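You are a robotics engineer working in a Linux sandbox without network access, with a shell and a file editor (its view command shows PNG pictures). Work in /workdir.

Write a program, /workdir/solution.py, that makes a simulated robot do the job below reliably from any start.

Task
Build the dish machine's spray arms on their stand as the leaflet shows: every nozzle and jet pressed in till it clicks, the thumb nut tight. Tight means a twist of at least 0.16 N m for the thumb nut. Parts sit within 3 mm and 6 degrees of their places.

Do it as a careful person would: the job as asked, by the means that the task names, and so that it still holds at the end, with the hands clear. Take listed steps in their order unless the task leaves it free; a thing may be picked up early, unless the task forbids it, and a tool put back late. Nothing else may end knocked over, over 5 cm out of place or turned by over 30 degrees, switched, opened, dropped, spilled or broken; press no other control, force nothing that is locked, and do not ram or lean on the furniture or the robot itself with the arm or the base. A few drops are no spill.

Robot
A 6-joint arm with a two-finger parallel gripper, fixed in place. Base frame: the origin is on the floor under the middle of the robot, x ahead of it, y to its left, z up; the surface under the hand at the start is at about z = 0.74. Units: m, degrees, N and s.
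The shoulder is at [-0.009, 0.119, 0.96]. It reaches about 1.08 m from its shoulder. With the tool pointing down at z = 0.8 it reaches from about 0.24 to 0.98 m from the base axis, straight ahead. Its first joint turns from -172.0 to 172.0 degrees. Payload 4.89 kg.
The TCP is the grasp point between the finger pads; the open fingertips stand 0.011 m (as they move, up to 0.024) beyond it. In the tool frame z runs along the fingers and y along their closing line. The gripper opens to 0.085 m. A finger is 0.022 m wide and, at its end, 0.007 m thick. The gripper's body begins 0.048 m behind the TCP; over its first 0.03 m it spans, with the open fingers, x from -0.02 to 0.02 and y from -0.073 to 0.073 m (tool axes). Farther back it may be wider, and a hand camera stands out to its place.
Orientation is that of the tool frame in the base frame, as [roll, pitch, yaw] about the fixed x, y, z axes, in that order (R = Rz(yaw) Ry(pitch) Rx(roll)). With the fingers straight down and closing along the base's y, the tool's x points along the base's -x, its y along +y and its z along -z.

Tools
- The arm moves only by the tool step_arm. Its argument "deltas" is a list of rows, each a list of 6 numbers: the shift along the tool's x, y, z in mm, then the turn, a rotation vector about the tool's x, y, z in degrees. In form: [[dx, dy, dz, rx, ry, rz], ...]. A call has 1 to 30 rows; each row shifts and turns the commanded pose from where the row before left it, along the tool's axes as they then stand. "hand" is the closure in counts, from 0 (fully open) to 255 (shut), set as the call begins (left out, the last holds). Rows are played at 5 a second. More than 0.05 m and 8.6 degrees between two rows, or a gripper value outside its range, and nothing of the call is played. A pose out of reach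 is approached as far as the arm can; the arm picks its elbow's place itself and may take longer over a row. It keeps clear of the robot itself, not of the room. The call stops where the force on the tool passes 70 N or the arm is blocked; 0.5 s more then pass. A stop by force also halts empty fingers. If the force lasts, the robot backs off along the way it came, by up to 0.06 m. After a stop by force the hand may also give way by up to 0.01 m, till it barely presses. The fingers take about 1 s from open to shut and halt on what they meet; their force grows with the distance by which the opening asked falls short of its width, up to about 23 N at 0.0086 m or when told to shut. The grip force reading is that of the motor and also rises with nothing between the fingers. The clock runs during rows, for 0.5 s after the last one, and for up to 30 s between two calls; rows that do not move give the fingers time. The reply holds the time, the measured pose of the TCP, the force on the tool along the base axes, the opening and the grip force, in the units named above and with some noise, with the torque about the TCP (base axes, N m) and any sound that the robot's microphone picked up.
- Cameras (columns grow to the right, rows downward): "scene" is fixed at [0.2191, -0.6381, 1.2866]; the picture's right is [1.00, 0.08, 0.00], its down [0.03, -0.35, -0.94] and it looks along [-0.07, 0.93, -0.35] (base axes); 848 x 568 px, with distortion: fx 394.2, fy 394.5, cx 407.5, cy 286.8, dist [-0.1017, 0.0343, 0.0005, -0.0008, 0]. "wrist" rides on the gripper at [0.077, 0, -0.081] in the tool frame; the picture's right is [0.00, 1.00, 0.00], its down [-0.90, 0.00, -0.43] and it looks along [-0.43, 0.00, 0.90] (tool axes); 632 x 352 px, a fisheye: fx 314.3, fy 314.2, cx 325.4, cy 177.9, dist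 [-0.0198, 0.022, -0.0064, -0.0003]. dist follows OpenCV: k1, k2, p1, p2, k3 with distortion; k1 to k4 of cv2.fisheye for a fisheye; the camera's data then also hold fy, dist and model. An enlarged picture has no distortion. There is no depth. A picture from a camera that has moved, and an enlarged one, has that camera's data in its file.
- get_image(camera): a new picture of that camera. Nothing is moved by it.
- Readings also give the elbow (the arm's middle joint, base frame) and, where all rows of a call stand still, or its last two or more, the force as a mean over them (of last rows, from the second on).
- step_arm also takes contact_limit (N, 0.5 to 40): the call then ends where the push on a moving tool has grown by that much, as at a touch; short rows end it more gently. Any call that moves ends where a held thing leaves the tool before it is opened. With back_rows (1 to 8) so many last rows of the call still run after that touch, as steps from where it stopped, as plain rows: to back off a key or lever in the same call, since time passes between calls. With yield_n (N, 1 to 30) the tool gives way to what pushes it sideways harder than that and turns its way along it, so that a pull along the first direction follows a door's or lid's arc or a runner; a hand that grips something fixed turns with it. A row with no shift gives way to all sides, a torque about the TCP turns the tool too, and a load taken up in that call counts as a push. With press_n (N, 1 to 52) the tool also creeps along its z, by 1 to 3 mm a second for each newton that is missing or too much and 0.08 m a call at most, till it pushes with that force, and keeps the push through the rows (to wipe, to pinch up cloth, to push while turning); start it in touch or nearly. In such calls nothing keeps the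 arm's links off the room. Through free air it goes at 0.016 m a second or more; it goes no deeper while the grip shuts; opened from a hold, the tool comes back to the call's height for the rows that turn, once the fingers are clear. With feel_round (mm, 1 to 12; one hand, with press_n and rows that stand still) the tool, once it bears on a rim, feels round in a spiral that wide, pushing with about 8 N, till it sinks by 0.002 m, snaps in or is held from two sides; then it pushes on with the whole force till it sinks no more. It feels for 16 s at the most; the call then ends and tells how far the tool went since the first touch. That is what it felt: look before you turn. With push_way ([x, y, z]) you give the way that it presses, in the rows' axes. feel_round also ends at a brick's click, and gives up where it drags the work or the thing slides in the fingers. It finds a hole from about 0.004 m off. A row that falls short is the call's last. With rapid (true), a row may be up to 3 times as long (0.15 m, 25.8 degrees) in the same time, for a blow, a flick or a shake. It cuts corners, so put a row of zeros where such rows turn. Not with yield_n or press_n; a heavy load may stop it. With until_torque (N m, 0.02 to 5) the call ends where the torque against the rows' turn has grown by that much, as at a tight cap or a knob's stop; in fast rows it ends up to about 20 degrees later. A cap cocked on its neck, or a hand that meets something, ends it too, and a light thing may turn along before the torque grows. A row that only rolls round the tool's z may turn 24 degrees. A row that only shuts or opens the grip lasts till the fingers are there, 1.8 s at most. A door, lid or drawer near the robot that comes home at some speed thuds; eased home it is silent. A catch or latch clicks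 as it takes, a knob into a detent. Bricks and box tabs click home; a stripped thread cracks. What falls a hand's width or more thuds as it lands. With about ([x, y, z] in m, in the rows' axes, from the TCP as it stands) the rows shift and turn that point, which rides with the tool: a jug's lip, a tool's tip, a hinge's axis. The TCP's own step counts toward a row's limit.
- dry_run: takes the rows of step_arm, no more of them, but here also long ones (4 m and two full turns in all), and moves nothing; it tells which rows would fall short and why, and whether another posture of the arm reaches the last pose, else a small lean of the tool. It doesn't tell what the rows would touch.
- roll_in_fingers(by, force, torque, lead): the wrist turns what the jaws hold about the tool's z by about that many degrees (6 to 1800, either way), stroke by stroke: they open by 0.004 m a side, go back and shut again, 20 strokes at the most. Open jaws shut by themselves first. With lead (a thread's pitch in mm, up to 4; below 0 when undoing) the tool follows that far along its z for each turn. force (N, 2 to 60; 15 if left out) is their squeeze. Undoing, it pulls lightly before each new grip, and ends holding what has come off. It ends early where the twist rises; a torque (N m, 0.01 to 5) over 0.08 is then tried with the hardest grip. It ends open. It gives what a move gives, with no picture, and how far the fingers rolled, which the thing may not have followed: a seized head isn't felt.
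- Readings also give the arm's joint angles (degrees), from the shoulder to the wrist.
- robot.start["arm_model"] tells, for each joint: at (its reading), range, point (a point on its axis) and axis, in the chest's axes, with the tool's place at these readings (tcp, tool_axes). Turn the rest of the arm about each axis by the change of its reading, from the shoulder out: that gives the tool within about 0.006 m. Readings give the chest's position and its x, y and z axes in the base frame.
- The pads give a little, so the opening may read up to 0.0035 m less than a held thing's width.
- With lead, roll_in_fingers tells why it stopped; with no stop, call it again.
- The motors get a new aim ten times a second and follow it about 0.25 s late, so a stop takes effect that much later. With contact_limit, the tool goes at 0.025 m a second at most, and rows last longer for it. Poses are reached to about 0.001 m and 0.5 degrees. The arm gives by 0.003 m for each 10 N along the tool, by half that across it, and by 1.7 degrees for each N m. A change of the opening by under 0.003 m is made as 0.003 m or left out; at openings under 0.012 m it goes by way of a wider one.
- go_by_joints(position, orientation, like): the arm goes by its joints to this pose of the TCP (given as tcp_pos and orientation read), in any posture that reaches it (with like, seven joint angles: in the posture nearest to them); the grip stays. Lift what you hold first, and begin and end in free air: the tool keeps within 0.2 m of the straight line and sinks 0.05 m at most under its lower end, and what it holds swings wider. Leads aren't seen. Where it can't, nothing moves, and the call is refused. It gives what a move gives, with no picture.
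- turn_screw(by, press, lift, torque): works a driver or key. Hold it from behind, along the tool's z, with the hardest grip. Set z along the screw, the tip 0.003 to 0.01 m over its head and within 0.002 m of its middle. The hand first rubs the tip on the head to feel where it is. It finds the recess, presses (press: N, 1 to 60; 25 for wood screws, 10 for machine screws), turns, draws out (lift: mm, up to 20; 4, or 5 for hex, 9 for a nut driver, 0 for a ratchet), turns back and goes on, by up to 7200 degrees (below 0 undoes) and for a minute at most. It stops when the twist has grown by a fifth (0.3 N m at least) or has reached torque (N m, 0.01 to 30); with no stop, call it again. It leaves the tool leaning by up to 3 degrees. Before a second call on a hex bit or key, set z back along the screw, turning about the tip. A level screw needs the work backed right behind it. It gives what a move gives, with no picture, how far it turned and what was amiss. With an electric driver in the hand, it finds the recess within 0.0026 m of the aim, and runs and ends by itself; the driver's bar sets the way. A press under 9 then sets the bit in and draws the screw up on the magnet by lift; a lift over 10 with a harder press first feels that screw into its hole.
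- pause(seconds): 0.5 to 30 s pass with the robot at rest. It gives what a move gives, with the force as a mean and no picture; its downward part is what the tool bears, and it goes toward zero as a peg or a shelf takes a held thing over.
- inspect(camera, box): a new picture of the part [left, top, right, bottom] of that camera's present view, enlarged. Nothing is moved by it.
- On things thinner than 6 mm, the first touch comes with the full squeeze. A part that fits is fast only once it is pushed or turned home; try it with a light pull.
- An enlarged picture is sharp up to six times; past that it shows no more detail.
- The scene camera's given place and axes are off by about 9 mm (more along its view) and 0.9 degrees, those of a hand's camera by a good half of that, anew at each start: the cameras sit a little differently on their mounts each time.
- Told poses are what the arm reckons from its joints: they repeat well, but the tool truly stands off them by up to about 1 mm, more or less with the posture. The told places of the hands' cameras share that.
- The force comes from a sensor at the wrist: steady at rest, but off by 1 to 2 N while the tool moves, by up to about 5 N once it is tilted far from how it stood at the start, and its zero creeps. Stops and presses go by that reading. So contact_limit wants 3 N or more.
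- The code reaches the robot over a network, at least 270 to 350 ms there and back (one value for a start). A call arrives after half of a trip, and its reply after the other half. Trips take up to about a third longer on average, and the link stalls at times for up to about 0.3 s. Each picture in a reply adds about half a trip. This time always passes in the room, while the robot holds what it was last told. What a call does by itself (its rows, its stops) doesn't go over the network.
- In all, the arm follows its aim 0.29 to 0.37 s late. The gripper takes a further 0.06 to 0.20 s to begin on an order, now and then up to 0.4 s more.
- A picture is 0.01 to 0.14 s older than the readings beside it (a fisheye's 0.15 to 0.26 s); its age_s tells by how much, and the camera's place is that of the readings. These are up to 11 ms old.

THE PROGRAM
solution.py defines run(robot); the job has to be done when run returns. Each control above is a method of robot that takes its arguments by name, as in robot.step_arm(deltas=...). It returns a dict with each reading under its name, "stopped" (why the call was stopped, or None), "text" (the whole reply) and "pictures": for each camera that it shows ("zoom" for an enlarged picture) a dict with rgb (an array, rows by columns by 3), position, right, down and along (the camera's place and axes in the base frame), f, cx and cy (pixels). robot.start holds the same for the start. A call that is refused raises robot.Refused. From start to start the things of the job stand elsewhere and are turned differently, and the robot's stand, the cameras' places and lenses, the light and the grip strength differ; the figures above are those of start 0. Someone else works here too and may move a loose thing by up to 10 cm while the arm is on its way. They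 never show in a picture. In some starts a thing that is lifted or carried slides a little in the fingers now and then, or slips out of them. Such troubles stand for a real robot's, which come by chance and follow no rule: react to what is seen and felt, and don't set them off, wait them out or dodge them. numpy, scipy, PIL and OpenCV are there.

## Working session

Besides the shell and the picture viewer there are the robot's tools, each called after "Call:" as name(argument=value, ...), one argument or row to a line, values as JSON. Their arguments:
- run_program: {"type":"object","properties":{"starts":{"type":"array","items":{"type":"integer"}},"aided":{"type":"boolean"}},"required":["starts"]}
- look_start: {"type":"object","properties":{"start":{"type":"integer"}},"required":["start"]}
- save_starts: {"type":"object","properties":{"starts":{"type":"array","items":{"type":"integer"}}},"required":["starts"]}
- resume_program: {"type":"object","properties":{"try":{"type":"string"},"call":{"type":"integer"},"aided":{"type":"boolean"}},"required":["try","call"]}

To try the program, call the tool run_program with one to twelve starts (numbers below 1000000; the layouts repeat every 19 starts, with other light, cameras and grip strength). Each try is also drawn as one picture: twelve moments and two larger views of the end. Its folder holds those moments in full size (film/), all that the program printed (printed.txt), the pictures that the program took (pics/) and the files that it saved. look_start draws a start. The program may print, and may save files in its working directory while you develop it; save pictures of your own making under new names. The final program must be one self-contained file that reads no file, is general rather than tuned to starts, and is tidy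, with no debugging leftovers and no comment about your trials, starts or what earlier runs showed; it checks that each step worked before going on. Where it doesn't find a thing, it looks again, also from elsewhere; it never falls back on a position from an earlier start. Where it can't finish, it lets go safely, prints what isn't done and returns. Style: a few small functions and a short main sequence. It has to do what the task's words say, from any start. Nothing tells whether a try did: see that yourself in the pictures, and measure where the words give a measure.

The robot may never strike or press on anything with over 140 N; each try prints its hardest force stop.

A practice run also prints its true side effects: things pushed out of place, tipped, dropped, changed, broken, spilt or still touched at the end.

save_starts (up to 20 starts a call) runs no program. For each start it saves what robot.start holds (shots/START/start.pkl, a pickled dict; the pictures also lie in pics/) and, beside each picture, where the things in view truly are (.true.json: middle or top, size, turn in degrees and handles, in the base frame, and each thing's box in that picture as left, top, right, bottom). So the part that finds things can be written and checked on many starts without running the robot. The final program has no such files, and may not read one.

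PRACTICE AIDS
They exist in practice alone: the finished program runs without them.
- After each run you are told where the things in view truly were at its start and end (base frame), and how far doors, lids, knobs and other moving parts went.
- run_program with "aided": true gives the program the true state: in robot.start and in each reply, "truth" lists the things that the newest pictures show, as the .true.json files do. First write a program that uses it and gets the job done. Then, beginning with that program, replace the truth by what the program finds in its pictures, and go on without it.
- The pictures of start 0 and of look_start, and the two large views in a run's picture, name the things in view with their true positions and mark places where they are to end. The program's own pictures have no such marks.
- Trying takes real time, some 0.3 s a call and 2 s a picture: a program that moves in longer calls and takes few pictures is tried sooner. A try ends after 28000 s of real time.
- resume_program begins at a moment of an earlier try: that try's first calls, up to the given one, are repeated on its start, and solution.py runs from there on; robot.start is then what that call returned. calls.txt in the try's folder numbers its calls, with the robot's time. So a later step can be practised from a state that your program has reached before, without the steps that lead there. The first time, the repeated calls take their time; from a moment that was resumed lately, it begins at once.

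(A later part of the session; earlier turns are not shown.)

```bash
cd /workdir && cat dev/src/00_head.py dev/src/10_shapes.py
```

```text
"""Builds the dish machine's spray arms on their stand.

The hand camera maps the bench and is calibrated on the stand. Each part is measured by fitting
its known shape to the edges in a picture, gripped from a direction that is clear, measured again
in the hand, seated and checked. Lengths are in mm, angles in degrees and poses are 4 x 4 matrices.
"""
import re
from collections import deque
from contextlib import suppress
from dataclasses import dataclass, field, replace
from functools import cached_property, lru_cache, partial
from itertools import chain, islice, product

import cv2
import numpy as np
from scipy.linalg import block_diag
from scipy.spatial.transform import Rotation

X, Y, Z = np.eye(3)
BENCH_LEVEL = 740.0
EASY_REACH = 560.0


class Trouble(Exception):
    """A step did not work out."""


class OutOfReach(Trouble):
    """The arm cannot take a pose."""


class Missing(Trouble):
    """A part is nowhere to be seen."""


# ---------------------------------------------------------------- geometry

def unit(v):
    return v / np.maximum(np.linalg.norm(v, axis=-1, keepdims=True), 1e-9)


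def dot(a, b):
    return np.sum(a * b, axis=-1)


def turn(axis, degrees):
    """The rotation about an axis; either may be an array of many."""
    return Rotation.from_rotvec(np.asarray(degrees, float)[..., None] * axis, degrees=True).as_matrix()


def angle_between(a, b):
    return np.degrees(np.arccos(np.clip(dot(unit(a), unit(b)), -1, 1)))


def swing(a, b):
    """The shortest rotation that takes direction a to direction b."""
    axis = np.cross(a, b)
    if np.linalg.norm(axis) < 1e-6:
        axis = np.cross(a, X if abs(a[0]) < 0.9 else Y)
    return turn(unit(axis), angle_between(a, b))


def pose(place=(0, 0, 0), rotation=np.eye(3)):
    place, rotation = np.asarray(place, float), np.asarray(rotation, float)
    T = np.zeros(np.broadcast_shapes(place.shape[:-1], rotation.shape[:-2]) + (4, 4))
    T[..., :3, :3], T[..., :3, 3], T[..., 3, 3] = rotation, place, 1
    return T


def flat_pose(place, heading):
    return pose(place, turn(Z, heading))


def spun(heading):
    return flat_pose((0, 0, 0), heading)


def aimed(place, heading, lean):
    """A tool pose whose fingers lean from straight down toward a heading, with the camera behind them."""
    return pose(place, turn(Z, heading) @ turn(Y, -np.asarray(lean, float)) @ np.diag([-1.0, 1, -1]))


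def between(first, last, share):
    """The pose that share of the way from the first to the last."""
    way = Rotation.from_matrix(first[:3, :3].T @ last[:3, :3]).as_rotvec()
    return pose((1 - share) * first[:3, 3] + share * last[:3, 3],
                first[:3, :3] @ Rotation.from_rotvec(share * way).as_matrix())


def heading_of(v):
    return np.degrees(np.arctan2(v[..., 1], v[..., 0]))


def distance_out(place):
    """How far a place is from the base's axis."""
    return np.linalg.norm(place[..., :2], axis=-1)


def shifted(T, by):
    return pose(T[..., :3, 3] + by, T[..., :3, :3])


def apply(T, points):
    """The points (one, or rows of them) carried by a pose, or by each of many poses."""
    points = np.asarray(points)
    place = T[..., :3, 3] if points.ndim == 1 else T[..., None, :3, 3]
    return points @ np.swapaxes(T[..., :3, :3], -1, -2) + place


def inverse(T):
    return np.linalg.inv(T)


def crossing(origins, targets):
    """The point that is nearest to the rays from each origin through its target."""
    rays = unit(np.subtract(targets, origins))
    across = np.eye(3) - rays[:, :, None] * rays[:, None]
    return np.linalg.lstsq(across.sum(0), np.einsum("nij,nj->i", across, origins), rcond=None)[0]


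def grid(*values):
    """One column for each list of values, with a row for every combination."""
    return [column.ravel() for column in np.meshgrid(*values, indexing="ij")]


def disc(radius):
    size = 2 * int(round(radius)) + 1
    return cv2.getStructuringElement(cv2.MORPH_ELLIPSE, (size, size))


def fill(image, corners, value):
    """Paints the convex hull of the corners."""
    corners = np.round(np.clip(corners, -2e4, 2e4) * 16).astype(np.int32)
    cv2.fillConvexPoly(image, cv2.convexHull(corners), value, cv2.LINE_8, 4)


# ---------------------------------------------------------------- the kit and the gripper

def box(xs, ys, zs):
    return np.array(list(product(xs, ys, zs)), float)


def ring(radius, z, x=0.0, y=0.0, count=40):
    angles = np.linspace(0, 2 * np.pi, count, endpoint=False)
    return np.stack([x + radius * np.cos(angles), y + radius * np.sin(angles), np.full(count, z)], 1)


def turned(*profile, x=0.0, y=0.0):
    """A convex body of revolution through the given (radius, height) pairs."""
    return np.vstack([ring(radius, z, x, y) for radius, z in profile])


def rounded(half_x, half_y, radius, z):
    corner = ring(radius, z, count=24) @ turn(Z, 7.5).T
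    return corner + np.sign(corner) * [half_x - radius, half_y - radius, 0]


@dataclass(eq=False)
class Kind:
    """What all things of one sort share. The origin is under the middle and z is up."""
    name: str
    solids: list                                # convex pieces, each given by its corners
    marks: list = field(default_factory=list)   # closed lines that show as edges
    tint: str = None                            # the picture layer in which the outline shows
    width: float = 0.0                          # across the faces to grip
    band: tuple = (0.0, 0.0)                    # the heights between which those faces run
    faces: int = 0                              # how many ways it can be gripped; 0 if round
    count: int = 1
    seat: float = 0.0                           # the height of its origin on the finished stand
    holes: tuple = ()                           # where an arm takes its plugs
    plate: list = None                          # flat pieces that make up its figure from above
    chamfers: list = None                       # the lines that show in place of the marks from very near
    underside: list = ()                        # the lines that show from below

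    @property
    def height(self):
        return max(solid[:, 2].max() for solid in self.solids)

    @property
    def middle(self):
        return Z * np.mean(self.band)

    @property
    def in_hand(self):
        """The shape as it shows between the fingers, where its sides mirror the steel and lose their tint."""
        return replace(self, tint=self.tint and "log", marks=self.chamfers or self.marks)


def plug_kind(name, tint, count, seat, stem, head):
    """A nozzle or jet from the (radius, top) of its stem and of its head, on which a cone sits."""
    radius, top = head[0], head[1] + 5
    solids = [turned((stem[0] - 1.2, 0), (stem[0], 1.2), stem), turned((radius, stem[1]), head, (0.55 * radius, top))]
    marks = [ring(0.3 * radius, top), ring(0.55 * radius, top)]
    return Kind(name, solids, marks, tint, 2 * radius, (stem[1], head[1]), 0, count, seat)


def ring_kind(name, tint, radius, height, seat):
    body = turned((radius - 0.6, 0), (radius, 0.6), (radius, height - 0.6), (radius - 0.6, height))
    return Kind(name, [body], [ring(8.4, height), ring(radius - 0.3, height)], tint, 2 * radius, (0, height), seat=seat)


def arm_kind(name, size, holes, hole_radius, seat):
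    length, width, height = size
    top, holes = rounded(length / 2, width / 2, 5, height), holes + tuple(-x for x in holes)
    marks = [top, ring(8.6, height)] + [ring(hole_radius, height, x) for x in holes]
    return Kind(name, [np.vstack([top, top * [1, 1, 0]])], marks, None, width, (0, height), 2, 1, seat, holes,
                [top])


def nut_kind():
    side = ring(1, 18, count=64)
    side[:, :2] *= 16.5 - 0.48 * np.cos(np.radians(8 * heading_of(side)))[:, None]
    solids = [np.vstack([side, side * [1, 1, 0.25]]), turned((10.3, 0), (10.3, 4.5))]
    return Kind("thumb nut", solids, [side * [0.997, 0.997, 1], ring(5.25, 18)],
                None, 32.2, (0, 18), 8, seat=111, chamfers=[side * [0.983, 0.983, 1], ring(5.55, 18)],
                underside=[side * [0.997, 0.997, 0.25], ring(10.3, 0), ring(5.25, 0)])


def stand_kind():
    solids = [box((-172, 172), (-22, 22), (0.9, 6)), box((-16, 16), (-127.5, 127.5), (0.9, 6)),
              turned((40, 0.9), (40, 7), (39, 8)), turned((18.1, 8), (18.1, 20))]
    for s in (1, -1):
        solids += [box((s * 154, s * 166), (-19.5, 19.5), (6, 30)), box((-13.5, 13.5), (s * 112, s * 124), (6, 86))]
        for t in (1, -1):
            solids += [box((s * 154, s * 166), (t * 19.5, t * 25.7), (6, 42.3)),
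                       box((t * 13.5, t * 19.7), (s * 112, s * 124), (6, 98.5))]
    screws = [ring(4, 7.3, x, y) for x, y in ((110, 0), (-110, 0), (0, 75), (0, -75))]
    return Kind("stand", solids, [ring(18.1, 20)] + screws, "dark", plate=solids[:3])


def board_kind():
    top = rounded(142, 81, 12, 8)
    sockets = [(x, y, 10.2) for x in (67, 117) for y in (-49, 0, 49)]
    sockets += [(17, y, 8.7) for y in (-49, 0, 49)] + [(-37, -50, 8.7)]
    pegs = [(-38, -2, 6.5), (-42, 45, 6.5), (-106, -37, 4.5), (-107, 42, 6.5)]
    solids = [np.vstack([top, top * [1, 1, 0]])]
    solids += [turned((r, 8), (r, 17), x=x, y=y) for x, y, r in sockets]
    solids += [turned((r, 8), (r, 12), x=x, y=y) for x, y, r in pegs]
    return Kind("nozzle board", solids, [ring(r - 3.5, 17, x, y) for x, y, r in sockets], "white", plate=[top])


def leaflet_kind():
    """The origin is in the middle of its foot, and it leans back along x."""
    strips = [box((x, x + 10), (-210, 210), (0,)) for x in range(0, 150, 10)]
    sheet = np.array([[0, -210, 2], [0, 210, 2], [148, 210, 258], [148, -210, 258]], float)
    solids = [np.vstack([strip, strip + np.outer(strip[:, 0] * 1.73 + 3, Z)]) for strip in strips]
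    return Kind("leaflet", solids, [sheet], plate=[box((0, 40), (-210, 210), (0,))])


STAND, BOARD, LEAFLET, NUT = stand_kind(), board_kind(), leaflet_kind(), nut_kind()
SPINDLE = Kind("spindle", [turned((8, 20), (8, 107)), turned((5, 107), (5, 126))])
BEARING = ring_kind("thrust bearing", "orange", 17, 10, seat=20)
WASH_ARM = arm_kind("wash arm", (340, 36, 22), (50, 95, 140), 6.3, seat=30)
NOZZLE = plug_kind("wash nozzle", "blue", 6, 42, stem=(5.9, 10), head=(10, 22))
SLEEVE = ring_kind("spacer sleeve", "dark", 13, 34, seat=52)
RINSE_ARM = arm_kind("rinse arm", (256, 24, 16), (54, 96), 4.9, seat=86)
JET = plug_kind("rinse jet", "red", 4, 93, stem=(4.3, 9), head=(8, 20))
WASHER = ring_kind("top washer", "green", 15, 9, seat=102)
ORDER = (BEARING, WASH_ARM, NOZZLE, SLEEVE, RINSE_ARM, JET, WASHER, NUT)
ARMS = (WASH_ARM, RINSE_ARM)
PLUGS = {NOZZLE: WASH_ARM, JET: RINSE_ARM}
SMALL = (BEARING, NOZZLE, JET, WASHER, SLEEVE, NUT)
DRAB = {SLEEVE: 8.4, NUT: 5.0}    # shadows can pass for these; they are known by holes of that radius


def turned_over(kind):
    return pose(kind.height * Z, turn(X, 180))


@dataclass(eq=False)
class Thing:
    kind: Kind
    pose: np.ndarray
    seated: bool = False
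    view: object = None                         # the picture it was last measured in
    quality: float = 0.0                        # how well its shape matched there
    tries: int = 0                              # how often the hand has gone for it

    @property
    def axis(self):
        return self.pose[:3, 2]

    @property
    def lies(self):
        return abs(self.axis[2]) < 0.7

    @property
    def middle(self):
        return apply(self.pose, self.kind.middle)

    @property
    def centre(self):
        return apply(self.pose, Z * self.kind.height / 2)

    @property
    def solids(self):
        return [apply(self.pose, solid) for solid in self.kind.solids]

    @property
    def top(self):
        return np.vstack(self.solids)[:, 2].max()

    @property
    def bottom(self):
        return np.vstack(self.solids)[:, 2].min()

    @property
    def is_sure(self):
        """Whether it is known from more than a glimpse from afar."""
        return self.view is None or self.kind in ARMS or self.view.scale(self.middle) > 2.2


FULL_OPENING = 85.0
PAD_HALF = 11.0


def fingertip(opening):
    """How far the fingertips stand beyond the TCP; the linkage swings them out as it shuts."""
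    return np.sqrt(57.5 ** 2 - (opening / 2 - 5.5) ** 2) - 34.3


def finger_boxes(opening, shut):
    """The space that the fingers sweep from one opening to a smaller one."""
    inner, outer, tip = shut / 2, opening / 2, fingertip(shut)
    return [b for s in (1, -1) for b in (
        box((-PAD_HALF, PAD_HALF), (s * inner, s * (outer + 7)), (tip - 38, tip)),
        box((-8, 8), (s * (outer + 7), s * (outer + 13)), (tip - 38, tip - 8)),
        box((-19.5, 19.5), (s * inner, s * (outer + 33)), (-48, tip - 38)))]


BODY_BOXES = [box((-20, 20), (-73, 73), (-100, -48)), box((-36, 36), (-36, 36), (-190, -100)),
              box((40, 98), (-13, 13), (-115, -84)), box((-57, -35), (-21, 21), (-118, -78))]


def skin(solids, spacing):
    """Points over the faces of the solids' bounding boxes."""
    points = []
    for solid in solids:
        low, high = solid.min(0), solid.max(0)
        cloud = np.stack(grid(*[np.linspace(a, b, int(np.ceil((b - a) / spacing)) + 1)
                                for a, b in zip(low, high)]), 1)
        points.append(cloud[((cloud == low) | (cloud == high)).any(1)])
    return np.vstack(points).astype(np.float32)
```

```bash
cd /workdir && cat dev/src/20_vision.py dev/src/30_detect.py
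```

```text
# ---------------------------------------------------------------- pictures and shape fitting

WOOD_COLOUR = np.array([185.0, 160.0, 112.0])


class Camera:
    """The hand camera: where it is said to sit on the tool, and the error of that."""

    def __init__(self, start, tool):
        self.lens = start["pictures"]["wrist"]
        self.on_tool = inverse(tool) @ self.told_pose(self.lens)
        self.error, self.gain = np.eye(4), np.ones(3)

    def balance(self, views):
        """Sets the colour gains so that the bench, the yellowest large thing in view, gets a set colour."""
        colours = np.vstack([cv2.blur(view.rgb, (7, 7)).reshape(-1, 3) for view in views]) + 4.0
        colours = colours[colours[:, 1] > 60]
        yellow = np.log(colours[:, 1] / colours[:, 2])
        self.gain = WOOD_COLOUR / np.median(colours[yellow > np.percentile(yellow, 96) - 0.1], 0)
        tint_layer.cache_clear()

    @staticmethod
    def told_pose(picture):
        axes = np.stack([picture["right"], picture["down"], picture["along"]], 1)
        return pose(np.array(picture["position"]) * 1000, Rotation.from_matrix(axes).as_matrix())

    def box_around(self, tool, target, half_width):
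        """The part of the fisheye picture that shows the target and that much on each side."""
        ray = apply(inverse(tool @ self.on_tool), target)
        rows, columns = self.lens["rgb"].shape[:2]
        u, v = unit(ray[:2]) * np.radians(angle_between(ray, Z)) * self.lens["f"] + [self.lens["cx"], self.lens["cy"]]
        half = min(np.arctan2(half_width, np.linalg.norm(ray)) * self.lens["f"], columns / 2 - 1)
        u, v = np.clip(u, half, columns - half), np.clip(v, 12, rows - 12)
        return [int(u - half), int(v - 12), int(u + half), int(v + 12)]


class View:
    """An enlarged, and so undistorted, picture from the hand camera."""

    def __init__(self, picture, camera, opening):
        self.camera, self.told, self.opening = camera, camera.told_pose(picture), opening
        self.rgb, self.f = picture["rgb"], picture["f"]
        self.centre = np.array([picture["cx"], picture["cy"]])
        self.tool = self.told @ inverse(camera.on_tool)
        self.size = np.array(self.rgb.shape[1::-1])

    @property
    def pose(self):
        return self.told @ self.camera.error

    @property
    def from_base(self):
        return inverse(self.pose)

    def project(self, points):
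        local = apply(self.from_base, points)
        return self.centre + self.f * local[..., :2] / np.maximum(local[..., 2:], 5)

    def on_level(self, pixels, z):
        """Where the rays through these pixels meet the height z."""
        flat = (np.asarray(pixels, float) - self.centre) / self.f
        rays = np.concatenate([flat, np.ones_like(flat[..., :1])], -1) @ self.pose[:3, :3].T
        return self.pose[:3, 3] + rays * (z - self.pose[2, 3]) / np.minimum(rays[..., 2:], -1e-3)

    def scale(self, point):
        """Pixels for each mm at that point."""
        return self.f / max(apply(self.from_base, point)[2], 5)

    def marks(self, kind, T):
        """The lines on that end of a thing which faces the camera."""
        facing = dot(T[:3, 2], unit(self.pose[:3, 3] - T[:3, 3]))
        return kind.marks if facing > 0.3 else kind.underside if facing < -0.3 else ()

    def mask(self, solids, grow=0.0):
        image = np.zeros(self.rgb.shape[:2], np.uint8)
        for solid in solids:
            if (apply(self.from_base, solid)[:, 2] > 5).any():
                fill(image, self.project(solid), 1)
        return (cv2.dilate(image, disc(grow)) if grow >= 1 else image) > 0

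    @cached_property
    def hand(self):
        """Where the gripper hides the bench."""
        half, tip = self.opening / 2, fingertip(self.opening)
        links = [np.vstack([box((-20, 20), (s * half, s * (half + 35)), (tip - 36,)),
                            box((-20, 20), (s * 6, s * 73), (-55,))]) for s in (1, -1)]
        solids = finger_boxes(self.opening, self.opening) + links + [box((-20, 20), (-73, 73), (-55, -46))]
        return self.mask([apply(self.tool, solid) for solid in solids], min(self.f * 0.02, 25))

    def cover(self, things, z):
        """Where the gripper or one of the things hides what lies at the height z."""
        solids = [np.c_[solid[:, :2], np.maximum(solid[:, 2], z)]
                  for thing in things for solid in thing.solids if solid[:, 2].max() > z]
        return self.hand | self.mask(solids, 1 + self.f / 400)

    def shows(self, pixels, hidden=None, border=2):
        inside = ((pixels > border) & (pixels < self.size - 1 - border)).all(-1)
        if hidden is None:
            return inside
        u, v = np.moveaxis(np.clip(pixels, 0, self.size - 1).astype(int), -1, 0)
        return inside & ~hidden[v, u]

    def layer(self, tint):
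        return tint_layer(self, tint)

    def stain(self, tint):
        """Which pixels have that tint."""
        red, green, blue = cv2.split(self.layer("log"))
        return {"blue": lambda: blue - red > 0.25,
                "red": lambda: red - green > np.maximum(0.36, 1.5 * (green - blue)),
                "green": lambda: np.minimum(green - red, green - blue) > 0.12,
                "orange": lambda: (red - green > 0.265 + 0.2 * (5 - red)) & (green - blue > red - green) & (red > 4.6),
                "dark": lambda: (np.maximum(red, blue) < 4.75) | ((np.abs(red - blue) < 0.12) & (red < 5.1))}[tint]()


@lru_cache(maxsize=24)
def tint_layer(view, tint):
    """The picture as a layer that is high on things of one tint; "log" keeps all three colours."""
    rgb = cv2.GaussianBlur((view.rgb * view.camera.gain).astype(np.float32), (0, 0), 0.9)
    red, green, blue = cv2.split(rgb)
    return {"log": lambda: np.log(rgb + 12), "blue": lambda: (blue - red) / 120, "red": lambda: (red - green) / 100,
            "green": lambda: (green - red) / 90, "orange": lambda: (red - blue - 0.4 * green) / 100,
            "dark": lambda: -np.sqrt(red + green) / 5, "white": lambda: blue / 100,
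            "wood": lambda: np.clip((np.log((green + 4) / (blue + 4)) - 0.21) / 0.04, -1, 1)}[tint]()


def trace(view, T, corners, spacing):
    """Points along a closed line of a thing's corners, with their pixels and the normals there."""
    loop = np.vstack([corners, corners[:1]])
    pixels = view.project(apply(T, loop))
    steps = np.diff(pixels, axis=0)
    run = np.r_[0, np.cumsum(np.linalg.norm(steps, axis=1) + 1e-6)]
    at = np.linspace(0, run[-1], max(int(run[-1] / spacing), 12), endpoint=False)
    points = np.stack([np.interp(at, run, column) for column in loop.T], 1)
    normals = unit(steps[np.searchsorted(run, at, "right") - 1] @ [[0, -1], [1, 0]])
    return points, view.project(apply(T, points)), normals


def outline(view, kind, T, spacing):
    """Points on the silhouette of a thing, with their pixels and outward normals."""
    hulls, parts = [], []
    for solid in kind.solids:
        pixels = view.project(apply(T, solid))
        order = cv2.convexHull(pixels.astype(np.float32), returnPoints=False)[:, 0]
        normals = unit((np.roll(pixels[order], -1, 0) - pixels[order]) @ [[0, -1], [1, 0]])
        hulls.append((normals, dot(normals, pixels[order])))
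        parts.append(trace(view, T, solid[order], spacing))
    points, pixels, normals = (np.vstack(column) for column in zip(*parts))
    outside = np.all([((pixels + 0.4 * normals) @ n.T - c).max(1) > 0 for n, c in hulls], 0)
    return points[outside], pixels[outside], normals[outside]


def edge_offsets(layer, pixels, normals, span):
    """How far along each normal the nearest strong edge lies, and how strong it is."""
    step = max(1.0, span / 10)
    ticks = np.arange(-np.ceil(span / step) - 2, np.ceil(span / step) + 3) * step
    line = pixels[:, None] + ticks[:, None] * normals[:, None]
    sides = [line + side * (normals @ [[0, 1], [-1, 0]])[:, None] for side in (-2, 0, 2)]
    values = np.mean([cv2.remap(layer, side.astype(np.float32), None, cv2.INTER_LINEAR,
                                borderMode=cv2.BORDER_REPLICATE) for side in sides], 0)
    fall = values[:, :-2] - values[:, 2:]
    strength = np.linalg.norm(fall, axis=2) if fall.ndim == 3 else fall
    before, here, after = strength[:, :-2], strength[:, 1:-1], strength[:, 2:]
    peaks = here * (here >= before) * (here >= after) * np.exp(-0.7 * (ticks[2:-2] / span) ** 2)
    best = np.arange(len(pixels)), peaks.argmax(1)
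    bend = np.maximum(2 * here[best] - before[best] - after[best], 1e-6)
    return ticks[2:-2][best[1]] + step * np.clip((after[best] - before[best]) / bend / 2, -1, 1), peaks[best]


def match_edges(view, kind, T, reach, hidden):
    """Pairs points of the shape with edges within reach: points, edge pixels, normals and weights."""
    scale = view.scale(T[:3, 3])
    span, spacing = max(reach * scale, 2.5), max(scale * 0.8, 4.0)
    tint = "log" if kind in DRAB and abs(T[2, 2]) < 0.5 else kind.tint
    lines = [(outline(view, kind, T, spacing), tint)] if tint else []
    traced = [trace(view, T, mark, spacing / 2) for mark in view.marks(kind, T)]
    if traced:
        lines.append(([np.vstack(column) for column in zip(*traced)], "log"))
    found = [np.zeros((0, 8))]
    for (points, pixels, normals), tint in lines:
        seen = view.shows(pixels, hidden)
        if seen.any():
            offsets, strength = edge_offsets(view.layer(tint), pixels[seen], normals[seen], span)
            edges = pixels[seen] + offsets[:, None] * normals[seen]
            found.append(np.c_[points[seen], edges, normals[seen], np.clip(strength / 0.1 - 0.3, 0, 1)])
    found = np.vstack(found)
    return found[:, :3], found[:, 3:5], found[:, 5:7], found[:, 7]


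def misfit(view, T, centre, swell, match):
    """The points' distances from their edges in pixels, and how these change with the thing, camera and swell."""
    points, edges, normals, _ = match
    world, axes = apply(T, points), view.pose[:3, :3]
    local = apply(view.from_base, world)
    scale = view.f / local[:, 2]
    slope = np.c_[normals, -dot(normals, local[:, :2]) / local[:, 2]] * scale[:, None]
    pull = slope @ axes.T
    jacobian = np.c_[pull, np.cross(world - centre, pull), -slope, -np.cross(local, slope), scale]
    return dot(view.project(world) - edges, normals) + swell * scale, jacobian


def fit(views, kind, T, doubt, reaches, hidden=None, up=Z, calibrate=False):
    """Fits a shape to pictures, from the pose T on. Returns the pose and the share of its edges found.

    doubt is how far T may be off: across and along the direction up, in tilt from it and in heading about it.
    The last unknown is the swell, by which blur and reflections move all edges outward.
    """
    hidden = hidden or [None] * len(views)
    side, height, tilt, heading = doubt
    mount = [12, 12, 12, 0.02, 0.02, 0.02] if calibrate else [1e-6] * 6
    axes = block_diag(swing(Z, up), swing(Z, up), np.eye(7))
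    prior = axes * np.r_[side, side, height, np.radians([tilt, tilt, heading]), mount, 0.2] ** -2.0 @ axes.T
    moved, camera = np.zeros(13), views[0].camera
    for reach in reaches:
        matches = [match_edges(view, kind, T, reach, mask) for view, mask in zip(views, hidden)]
        for narrowing in (0.5, 0.25, 0.15):
            centre, normal, gradient = apply(T, kind.middle), prior.copy(), prior @ moved
            for view, match in zip(views, matches):
                error, jacobian = misfit(view, T, centre, moved[12], match)
                width = max(reach * view.scale(centre) * narrowing, 0.6)
                weight = match[3] / (width ** 2 + error ** 2) * min(1.0, 60 / max(len(error), 1))
                normal += jacobian.T * weight @ jacobian
                gradient += jacobian.T @ (weight * error)
            step = -np.linalg.solve(normal, gradient)
            moved += step
            T = pose(centre + step[:3], Rotation.from_rotvec(step[3:6]).as_matrix()) @ shifted(T, -centre)
            if calibrate:
                camera.error = camera.error @ pose(step[6:9], Rotation.from_rotvec(step[9:12]).as_matrix())
    errors = [np.abs(misfit(view, T, centre, moved[12], match)[0]) / max(0.4 * view.scale(centre), 1.2)
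              for view, match in zip(views, matches)]
    hits = np.concatenate([match[3] * (error < 1) for match, error in zip(matches, errors)])
    return T, (hits.mean() if len(hits) > 15 else 0.0)


def best_fit(fits):
    """The best of some pairs of a pose and its quality."""
    return max(fits, key=lambda pair: pair[1])


# ---------------------------------------------------------------- finding things

class Patch:
    """A square of the bench's plane in cells; x runs along the columns and y along the rows."""

    def __init__(self, centre, half, cell):
        self.corner, self.cell, self.count = np.asarray(centre)[:2] - half, cell, int(2 * half / cell) + 1

    def blank(self):
        return np.zeros((self.count, self.count), np.float32)

    def cells(self, points):
        return (points[..., :2] - self.corner) / self.cell

    def points(self, cells, z):
        flat = self.corner + np.asarray(cells) * self.cell
        return np.concatenate([flat, np.full_like(flat[..., :1], z)], -1)

    def everywhere(self, z):
        return self.points(np.indices((self.count, self.count))[::-1].transpose(1, 2, 0), z)

    def read(self, image, points):
        columns, rows = np.moveaxis(np.clip(self.cells(points) + 0.5, 0, self.count - 1).astype(np.int32), -1, 0)
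        return image[rows, columns]

    def mask(self, solids):
        image = self.blank()
        for solid in solids:
            fill(image, self.cells(solid), 1)
        return image

    def wood(self, views, things, z):
        """The plane at height z as the views show it: 1 for wood, -1 for anything else, 0 if unseen."""
        points = self.everywhere(z)
        total, weights = self.blank(), self.blank()
        for view in views:
            pixels = view.project(points).astype(np.float32)
            rays = points - view.pose[:3, 3]
            seen = view.shows(pixels, view.cover(things, z - 25))
            weight = seen * (view.f * rays[..., 2] / dot(rays, rays)) ** 4
            total += weight * cv2.remap(view.layer("wood"), pixels, None, cv2.INTER_LINEAR)
            weights += weight
        return total / (weights + 1e-4)


def figure_matches(wood, patch, kind, headings):
    """For each heading, where the kind's figure best stands out from the wood: (score, cell, heading)."""
    reach = max(np.linalg.norm(piece[:, :2], axis=1).max() for piece in kind.plate)
    stencil = Patch((0, 0), patch.cell * np.ceil((reach + 25) / patch.cell), patch.cell)
    for heading in headings:
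        inside = stencil.mask([piece @ turn(Z, heading).T for piece in kind.plate])
        around = cv2.dilate(inside, disc(18 / patch.cell)) - cv2.dilate(inside, disc(5 / patch.cell))
        if kind is LEAFLET:
            around *= 1 - stencil.mask([box((0, 80), (-250, 250), (0,)) @ turn(Z, heading).T])
        scores = [cv2.filter2D(wood, -1, part / abs(part.sum()), borderType=cv2.BORDER_CONSTANT)
                  for part in (around, -inside)]
        _, score, _, cell = cv2.minMaxLoc(np.minimum(*scores) + 0.5 * np.maximum(*scores))
        yield score / 1.5, cell, heading


def find_large(views, kind, known, patch, level, headings=range(0, 180, 3), raised=0):
    """Looks for the stand, the board, the leaflet or an arm; returns None if it does not show.

    A thing that is raised by about that many mm lies on something else, and may be tilted.
    """
    top = level + raised + max(piece[:, 2].max() for piece in kind.plate)
    score, cell, heading = max(figure_matches(patch.wood(views, known, top), patch, kind, headings))
    if score < 0.45:
        return None
    place = patch.points(cell, level + raised)
    views = [view for view in views if view.shows(view.project(place), border=-300)]
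    hidden = [view.cover(known, top) for view in views]
    turns = turn(Y, [0, 5, -5]) if raised else turn(Z, [0, 180] if kind is BOARD else [0])
    doubt, reaches = ((8, 6, 3, 4), (8, 8, 6, 6, 4, 2.5)) if raised else ((8, 0.05, 0.02, 4), (8, 6, 4, 2.5))
    T, support = best_fit(fit(views, kind, guess, doubt, reaches, hidden)
                          for guess in pose(place, turn(Z, heading) @ turns))
    return Thing(kind, T, quality=support) if support > (0.6 if kind in ARMS else 0.3) else None


def find_arm(views, kind, known, patch, level):
    """Looks for an arm flat on the bench and, failing that, on top of other things."""
    return next(filter(None, (find_large(views, kind, known, patch, level, raised=by) for by in (0, 12, 45))), None)


def resting_poses(kind):
    """The ways in which a small part can rest, as poses with the bench at z = 0 under its middle."""
    rotations, heights = [np.eye(3)], [kind.middle[2]]
    if kind in PLUGS:
        rotations, heights = rotations + [turn(X, 180)], heights + [kind.height - kind.middle[2]]
    if kind in PLUGS or kind is SLEEVE:
        lying = list(turn(Z, np.arange(0, 360 if kind in PLUGS else 180, 15)) @ turn(Y, 90))
        rotations, heights = rotations + lying, heights + [kind.width / 2] * len(lying)
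    return pose(np.outer(heights, Z), np.array(rotations)) @ pose(-kind.middle)


def blobs(view, kind, taken):
    """Where the picture has the kind's colour, with holes filled. For the nut, where it is not wood."""
    stain = (view.stain(kind.tint) if kind.tint else view.layer("wood") < 0) & ~taken
    contours = cv2.findContours(stain.astype(np.uint8), cv2.RETR_EXTERNAL, cv2.CHAIN_APPROX_SIMPLE)[0]
    return cv2.drawContours(np.zeros(stain.shape, np.uint8), contours, -1, 1, -1) > 0


def figure(view, kind, T):
    """The pixels on which a thing's colour is to be expected. The nut's sides mirror what is around it."""
    return view.mask([apply(T, solid) for solid in (kind.solids if kind.tint else view.marks(kind, T))])


def likeness(view, kind, T, stain, hidden):
    """The share of a thing's figure that has its colour, and the share of the figure that is in view."""
    pixels = view.project(apply(T, np.vstack(kind.solids))).astype(np.float32)
    shown = figure(view, kind, T) & ~hidden
    whole = cv2.contourArea(cv2.convexHull(pixels))
    return np.count_nonzero(shown & stain) / (np.count_nonzero(shown) + 1), np.count_nonzero(shown) / (whole + 1)


def thick_spots(view, kind, stain, level):
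    """The middles of the blobs that are thick enough to be such a part, thickest first."""
    depth = cv2.distanceTransform(stain.astype(np.uint8), cv2.DIST_L2, 5)
    for _ in range(30):
        _, radius, _, pixel = cv2.minMaxLoc(depth)
        if radius < 2:
            return
        expected = kind.width / 2 * view.scale(view.on_level(pixel, level))
        cv2.circle(depth, pixel, int(max(radius, expected) * 1.3), 0, -1)
        if 0.5 * expected < radius < 1.6 * expected:
            yield pixel


def dark_holes(view, kind, stain, level):
    """Dark spots in the stain that have the size of a drab part's hole, darkest first."""
    scale = view.scale(view.on_level(view.size / 2, level))
    size, shade = DRAB[kind] * scale, view.layer("log")[..., 1]
    depth = cv2.GaussianBlur(shade, (0, 0), 1.6 * size) - cv2.GaussianBlur(shade, (0, 0), 0.5 * size)
    depth *= stain & (cv2.blur(stain.astype(np.float32), (int(20 * scale),) * 2) > 0.6)
    for _ in range(10):
        _, contrast, _, pixel = cv2.minMaxLoc(depth)
        if contrast < 0.12:
            return
        cv2.circle(depth, pixel, int(2.5 * size), 0, -1)
        yield pixel


def blob_middle(stain, pixel, radius):
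    """The middle of the stain around a pixel."""
    spots = np.argwhere(stain)[:, ::-1]
    for _ in range(3):
        near = spots[np.linalg.norm(spots - pixel, axis=1) < radius]
        pixel = near.mean(0) if len(near) else pixel
    return pixel


def fit_small(views, kind, guess, doubt, reaches, hidden):
    """Fits a small part. The nut's lobes may lie either way, and its tilt is changed only for a much better fit."""
    if kind is not NUT:
        return fit(views, kind, guess, doubt, reaches, hidden)
    untilted = best_fit(fit(views, kind, guess @ spun(heading), (doubt[0], 0.5, 1, doubt[3]), reaches, hidden)
                        for heading in (0, 22.5))
    top, (heading, tilt) = kind.height * Z, grid(np.arange(0, 360, 40), (40, 85))
    tipped = pose(apply(guess, top), turn(Z, heading) @ turn(Y, tilt)) @ pose(-top)
    starts = [untilted[0], *(tipped if untilted[1] < 0.6 else ())]
    T, support = best_fit(fit(views, kind, start, doubt, reaches, hidden) for start in starts)
    return best_fit([untilted, (T, support - 0.1)])


def right_way_round(views, T, hidden):
    """Tells the nut's ends apart. Its boss matches less well than its top, and is allowed for that."""
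    fits = [fit(views, NUT, guess, (2, 2, 3, 10), (3, 2, 1.2), hidden) for guess in (T, T @ turned_over(NUT))]
    boss = [np.mean([view.marks(NUT, guess) is NUT.underside for view in views]) for guess, _ in fits]
    return T if fits[0][1] + 0.15 * boss[0] >= fits[1][1] + 0.15 * boss[1] else fits[1][0]


def best_match(view, kind, guesses, stain, hidden):
    """Fits a few unlike guesses that cover the most of the colour; returns the best pose and its quality."""
    def gain(T):
        shown = figure(view, kind, T) & ~hidden
        return (2 * np.count_nonzero(shown & stain) - np.count_nonzero(shown)) / view.scale(T[:3, 3]) ** 2

    def unlike(a, b):
        return angle_between(a[:3, 2], b[:3, 2]) > 25 or abs(a[2, 3] - b[2, 3]) > 5

    chosen, results = [], []
    for guess in sorted(guesses, key=gain, reverse=True):
        if len(chosen) < 4 and all(unlike(guess, other) for other in chosen):
            chosen.append(guess)
            T, support = fit_small([view], kind, guess, (4, 0.5, 8, 15), (4, 2, 1.2), [hidden])
            results.append((T, support * likeness(view, kind, T, stain, hidden)[0]))
    return best_fit(results)


def side_contrasts(view, kind, hidden, places, axis):
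    """How clearly a view shows each of the four sides of a part that lies along the axis, for many places."""
    rays, layer = unit(view.pose[:3, 3] - places), view.layer("log")
    across = unit(np.cross(axis, rays))
    bulge = np.cross(axis, across) * np.sign(rays @ axis)[:, None]
    radius, half, share = kind.width / 2, np.ptp(kind.solids[0][:, 2]) / 2, np.linspace(-0.75, 0.75, 4)[:, None, None]
    for s in (1, -1):
        flank = s * radius * across + share * half * axis
        end = s * half * axis + radius * (share * across + s * np.sqrt(1 - share ** 2) * bulge)
        for offsets, outward in ((flank, s * across), (end, s * axis)):
            pixels = [view.project(places + offsets + step * outward).astype(np.float32) for step in (-1.6, 1.6)]
            inner, outer = (cv2.remap(layer, side, None, cv2.INTER_LINEAR) for side in pixels)
            yield (np.minimum(np.linalg.norm(inner - outer, axis=2) / 0.4, 1) * view.shows(pixels[0], hidden)).mean(0)


def find_lying(views, kind, hidden, places):
    """Picks out a part that lies on its side at one of the places by its outline in several views."""
    headings, fits = np.arange(0, 180, 12), []
    sides = np.array([np.mean([list(side_contrasts(view, kind, mask, places, axis))
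                               for view, mask in zip(views, hidden)], 0) for axis in turn(Z, headings) @ X])
    scores = sides.mean(1) + sides.min(1)
    for _ in range(20):
        i, j = np.unravel_index(scores.argmax(), scores.shape)
        scores[np.ix_(np.abs(headings - headings[i]) < 20, np.linalg.norm(places - places[j], axis=1) < 5)] = 0
        guesses = pose(places[j], turn(Z, headings[i]) @ turn(Y, [90, -90])) @ pose(-kind.solids[0].mean(0))
        fits += [fit(views, kind, guess, (3, 2, 8, 20), (4, 3, 2, 1.2), hidden) for guess in guesses]
    return best_fit(fits)
```

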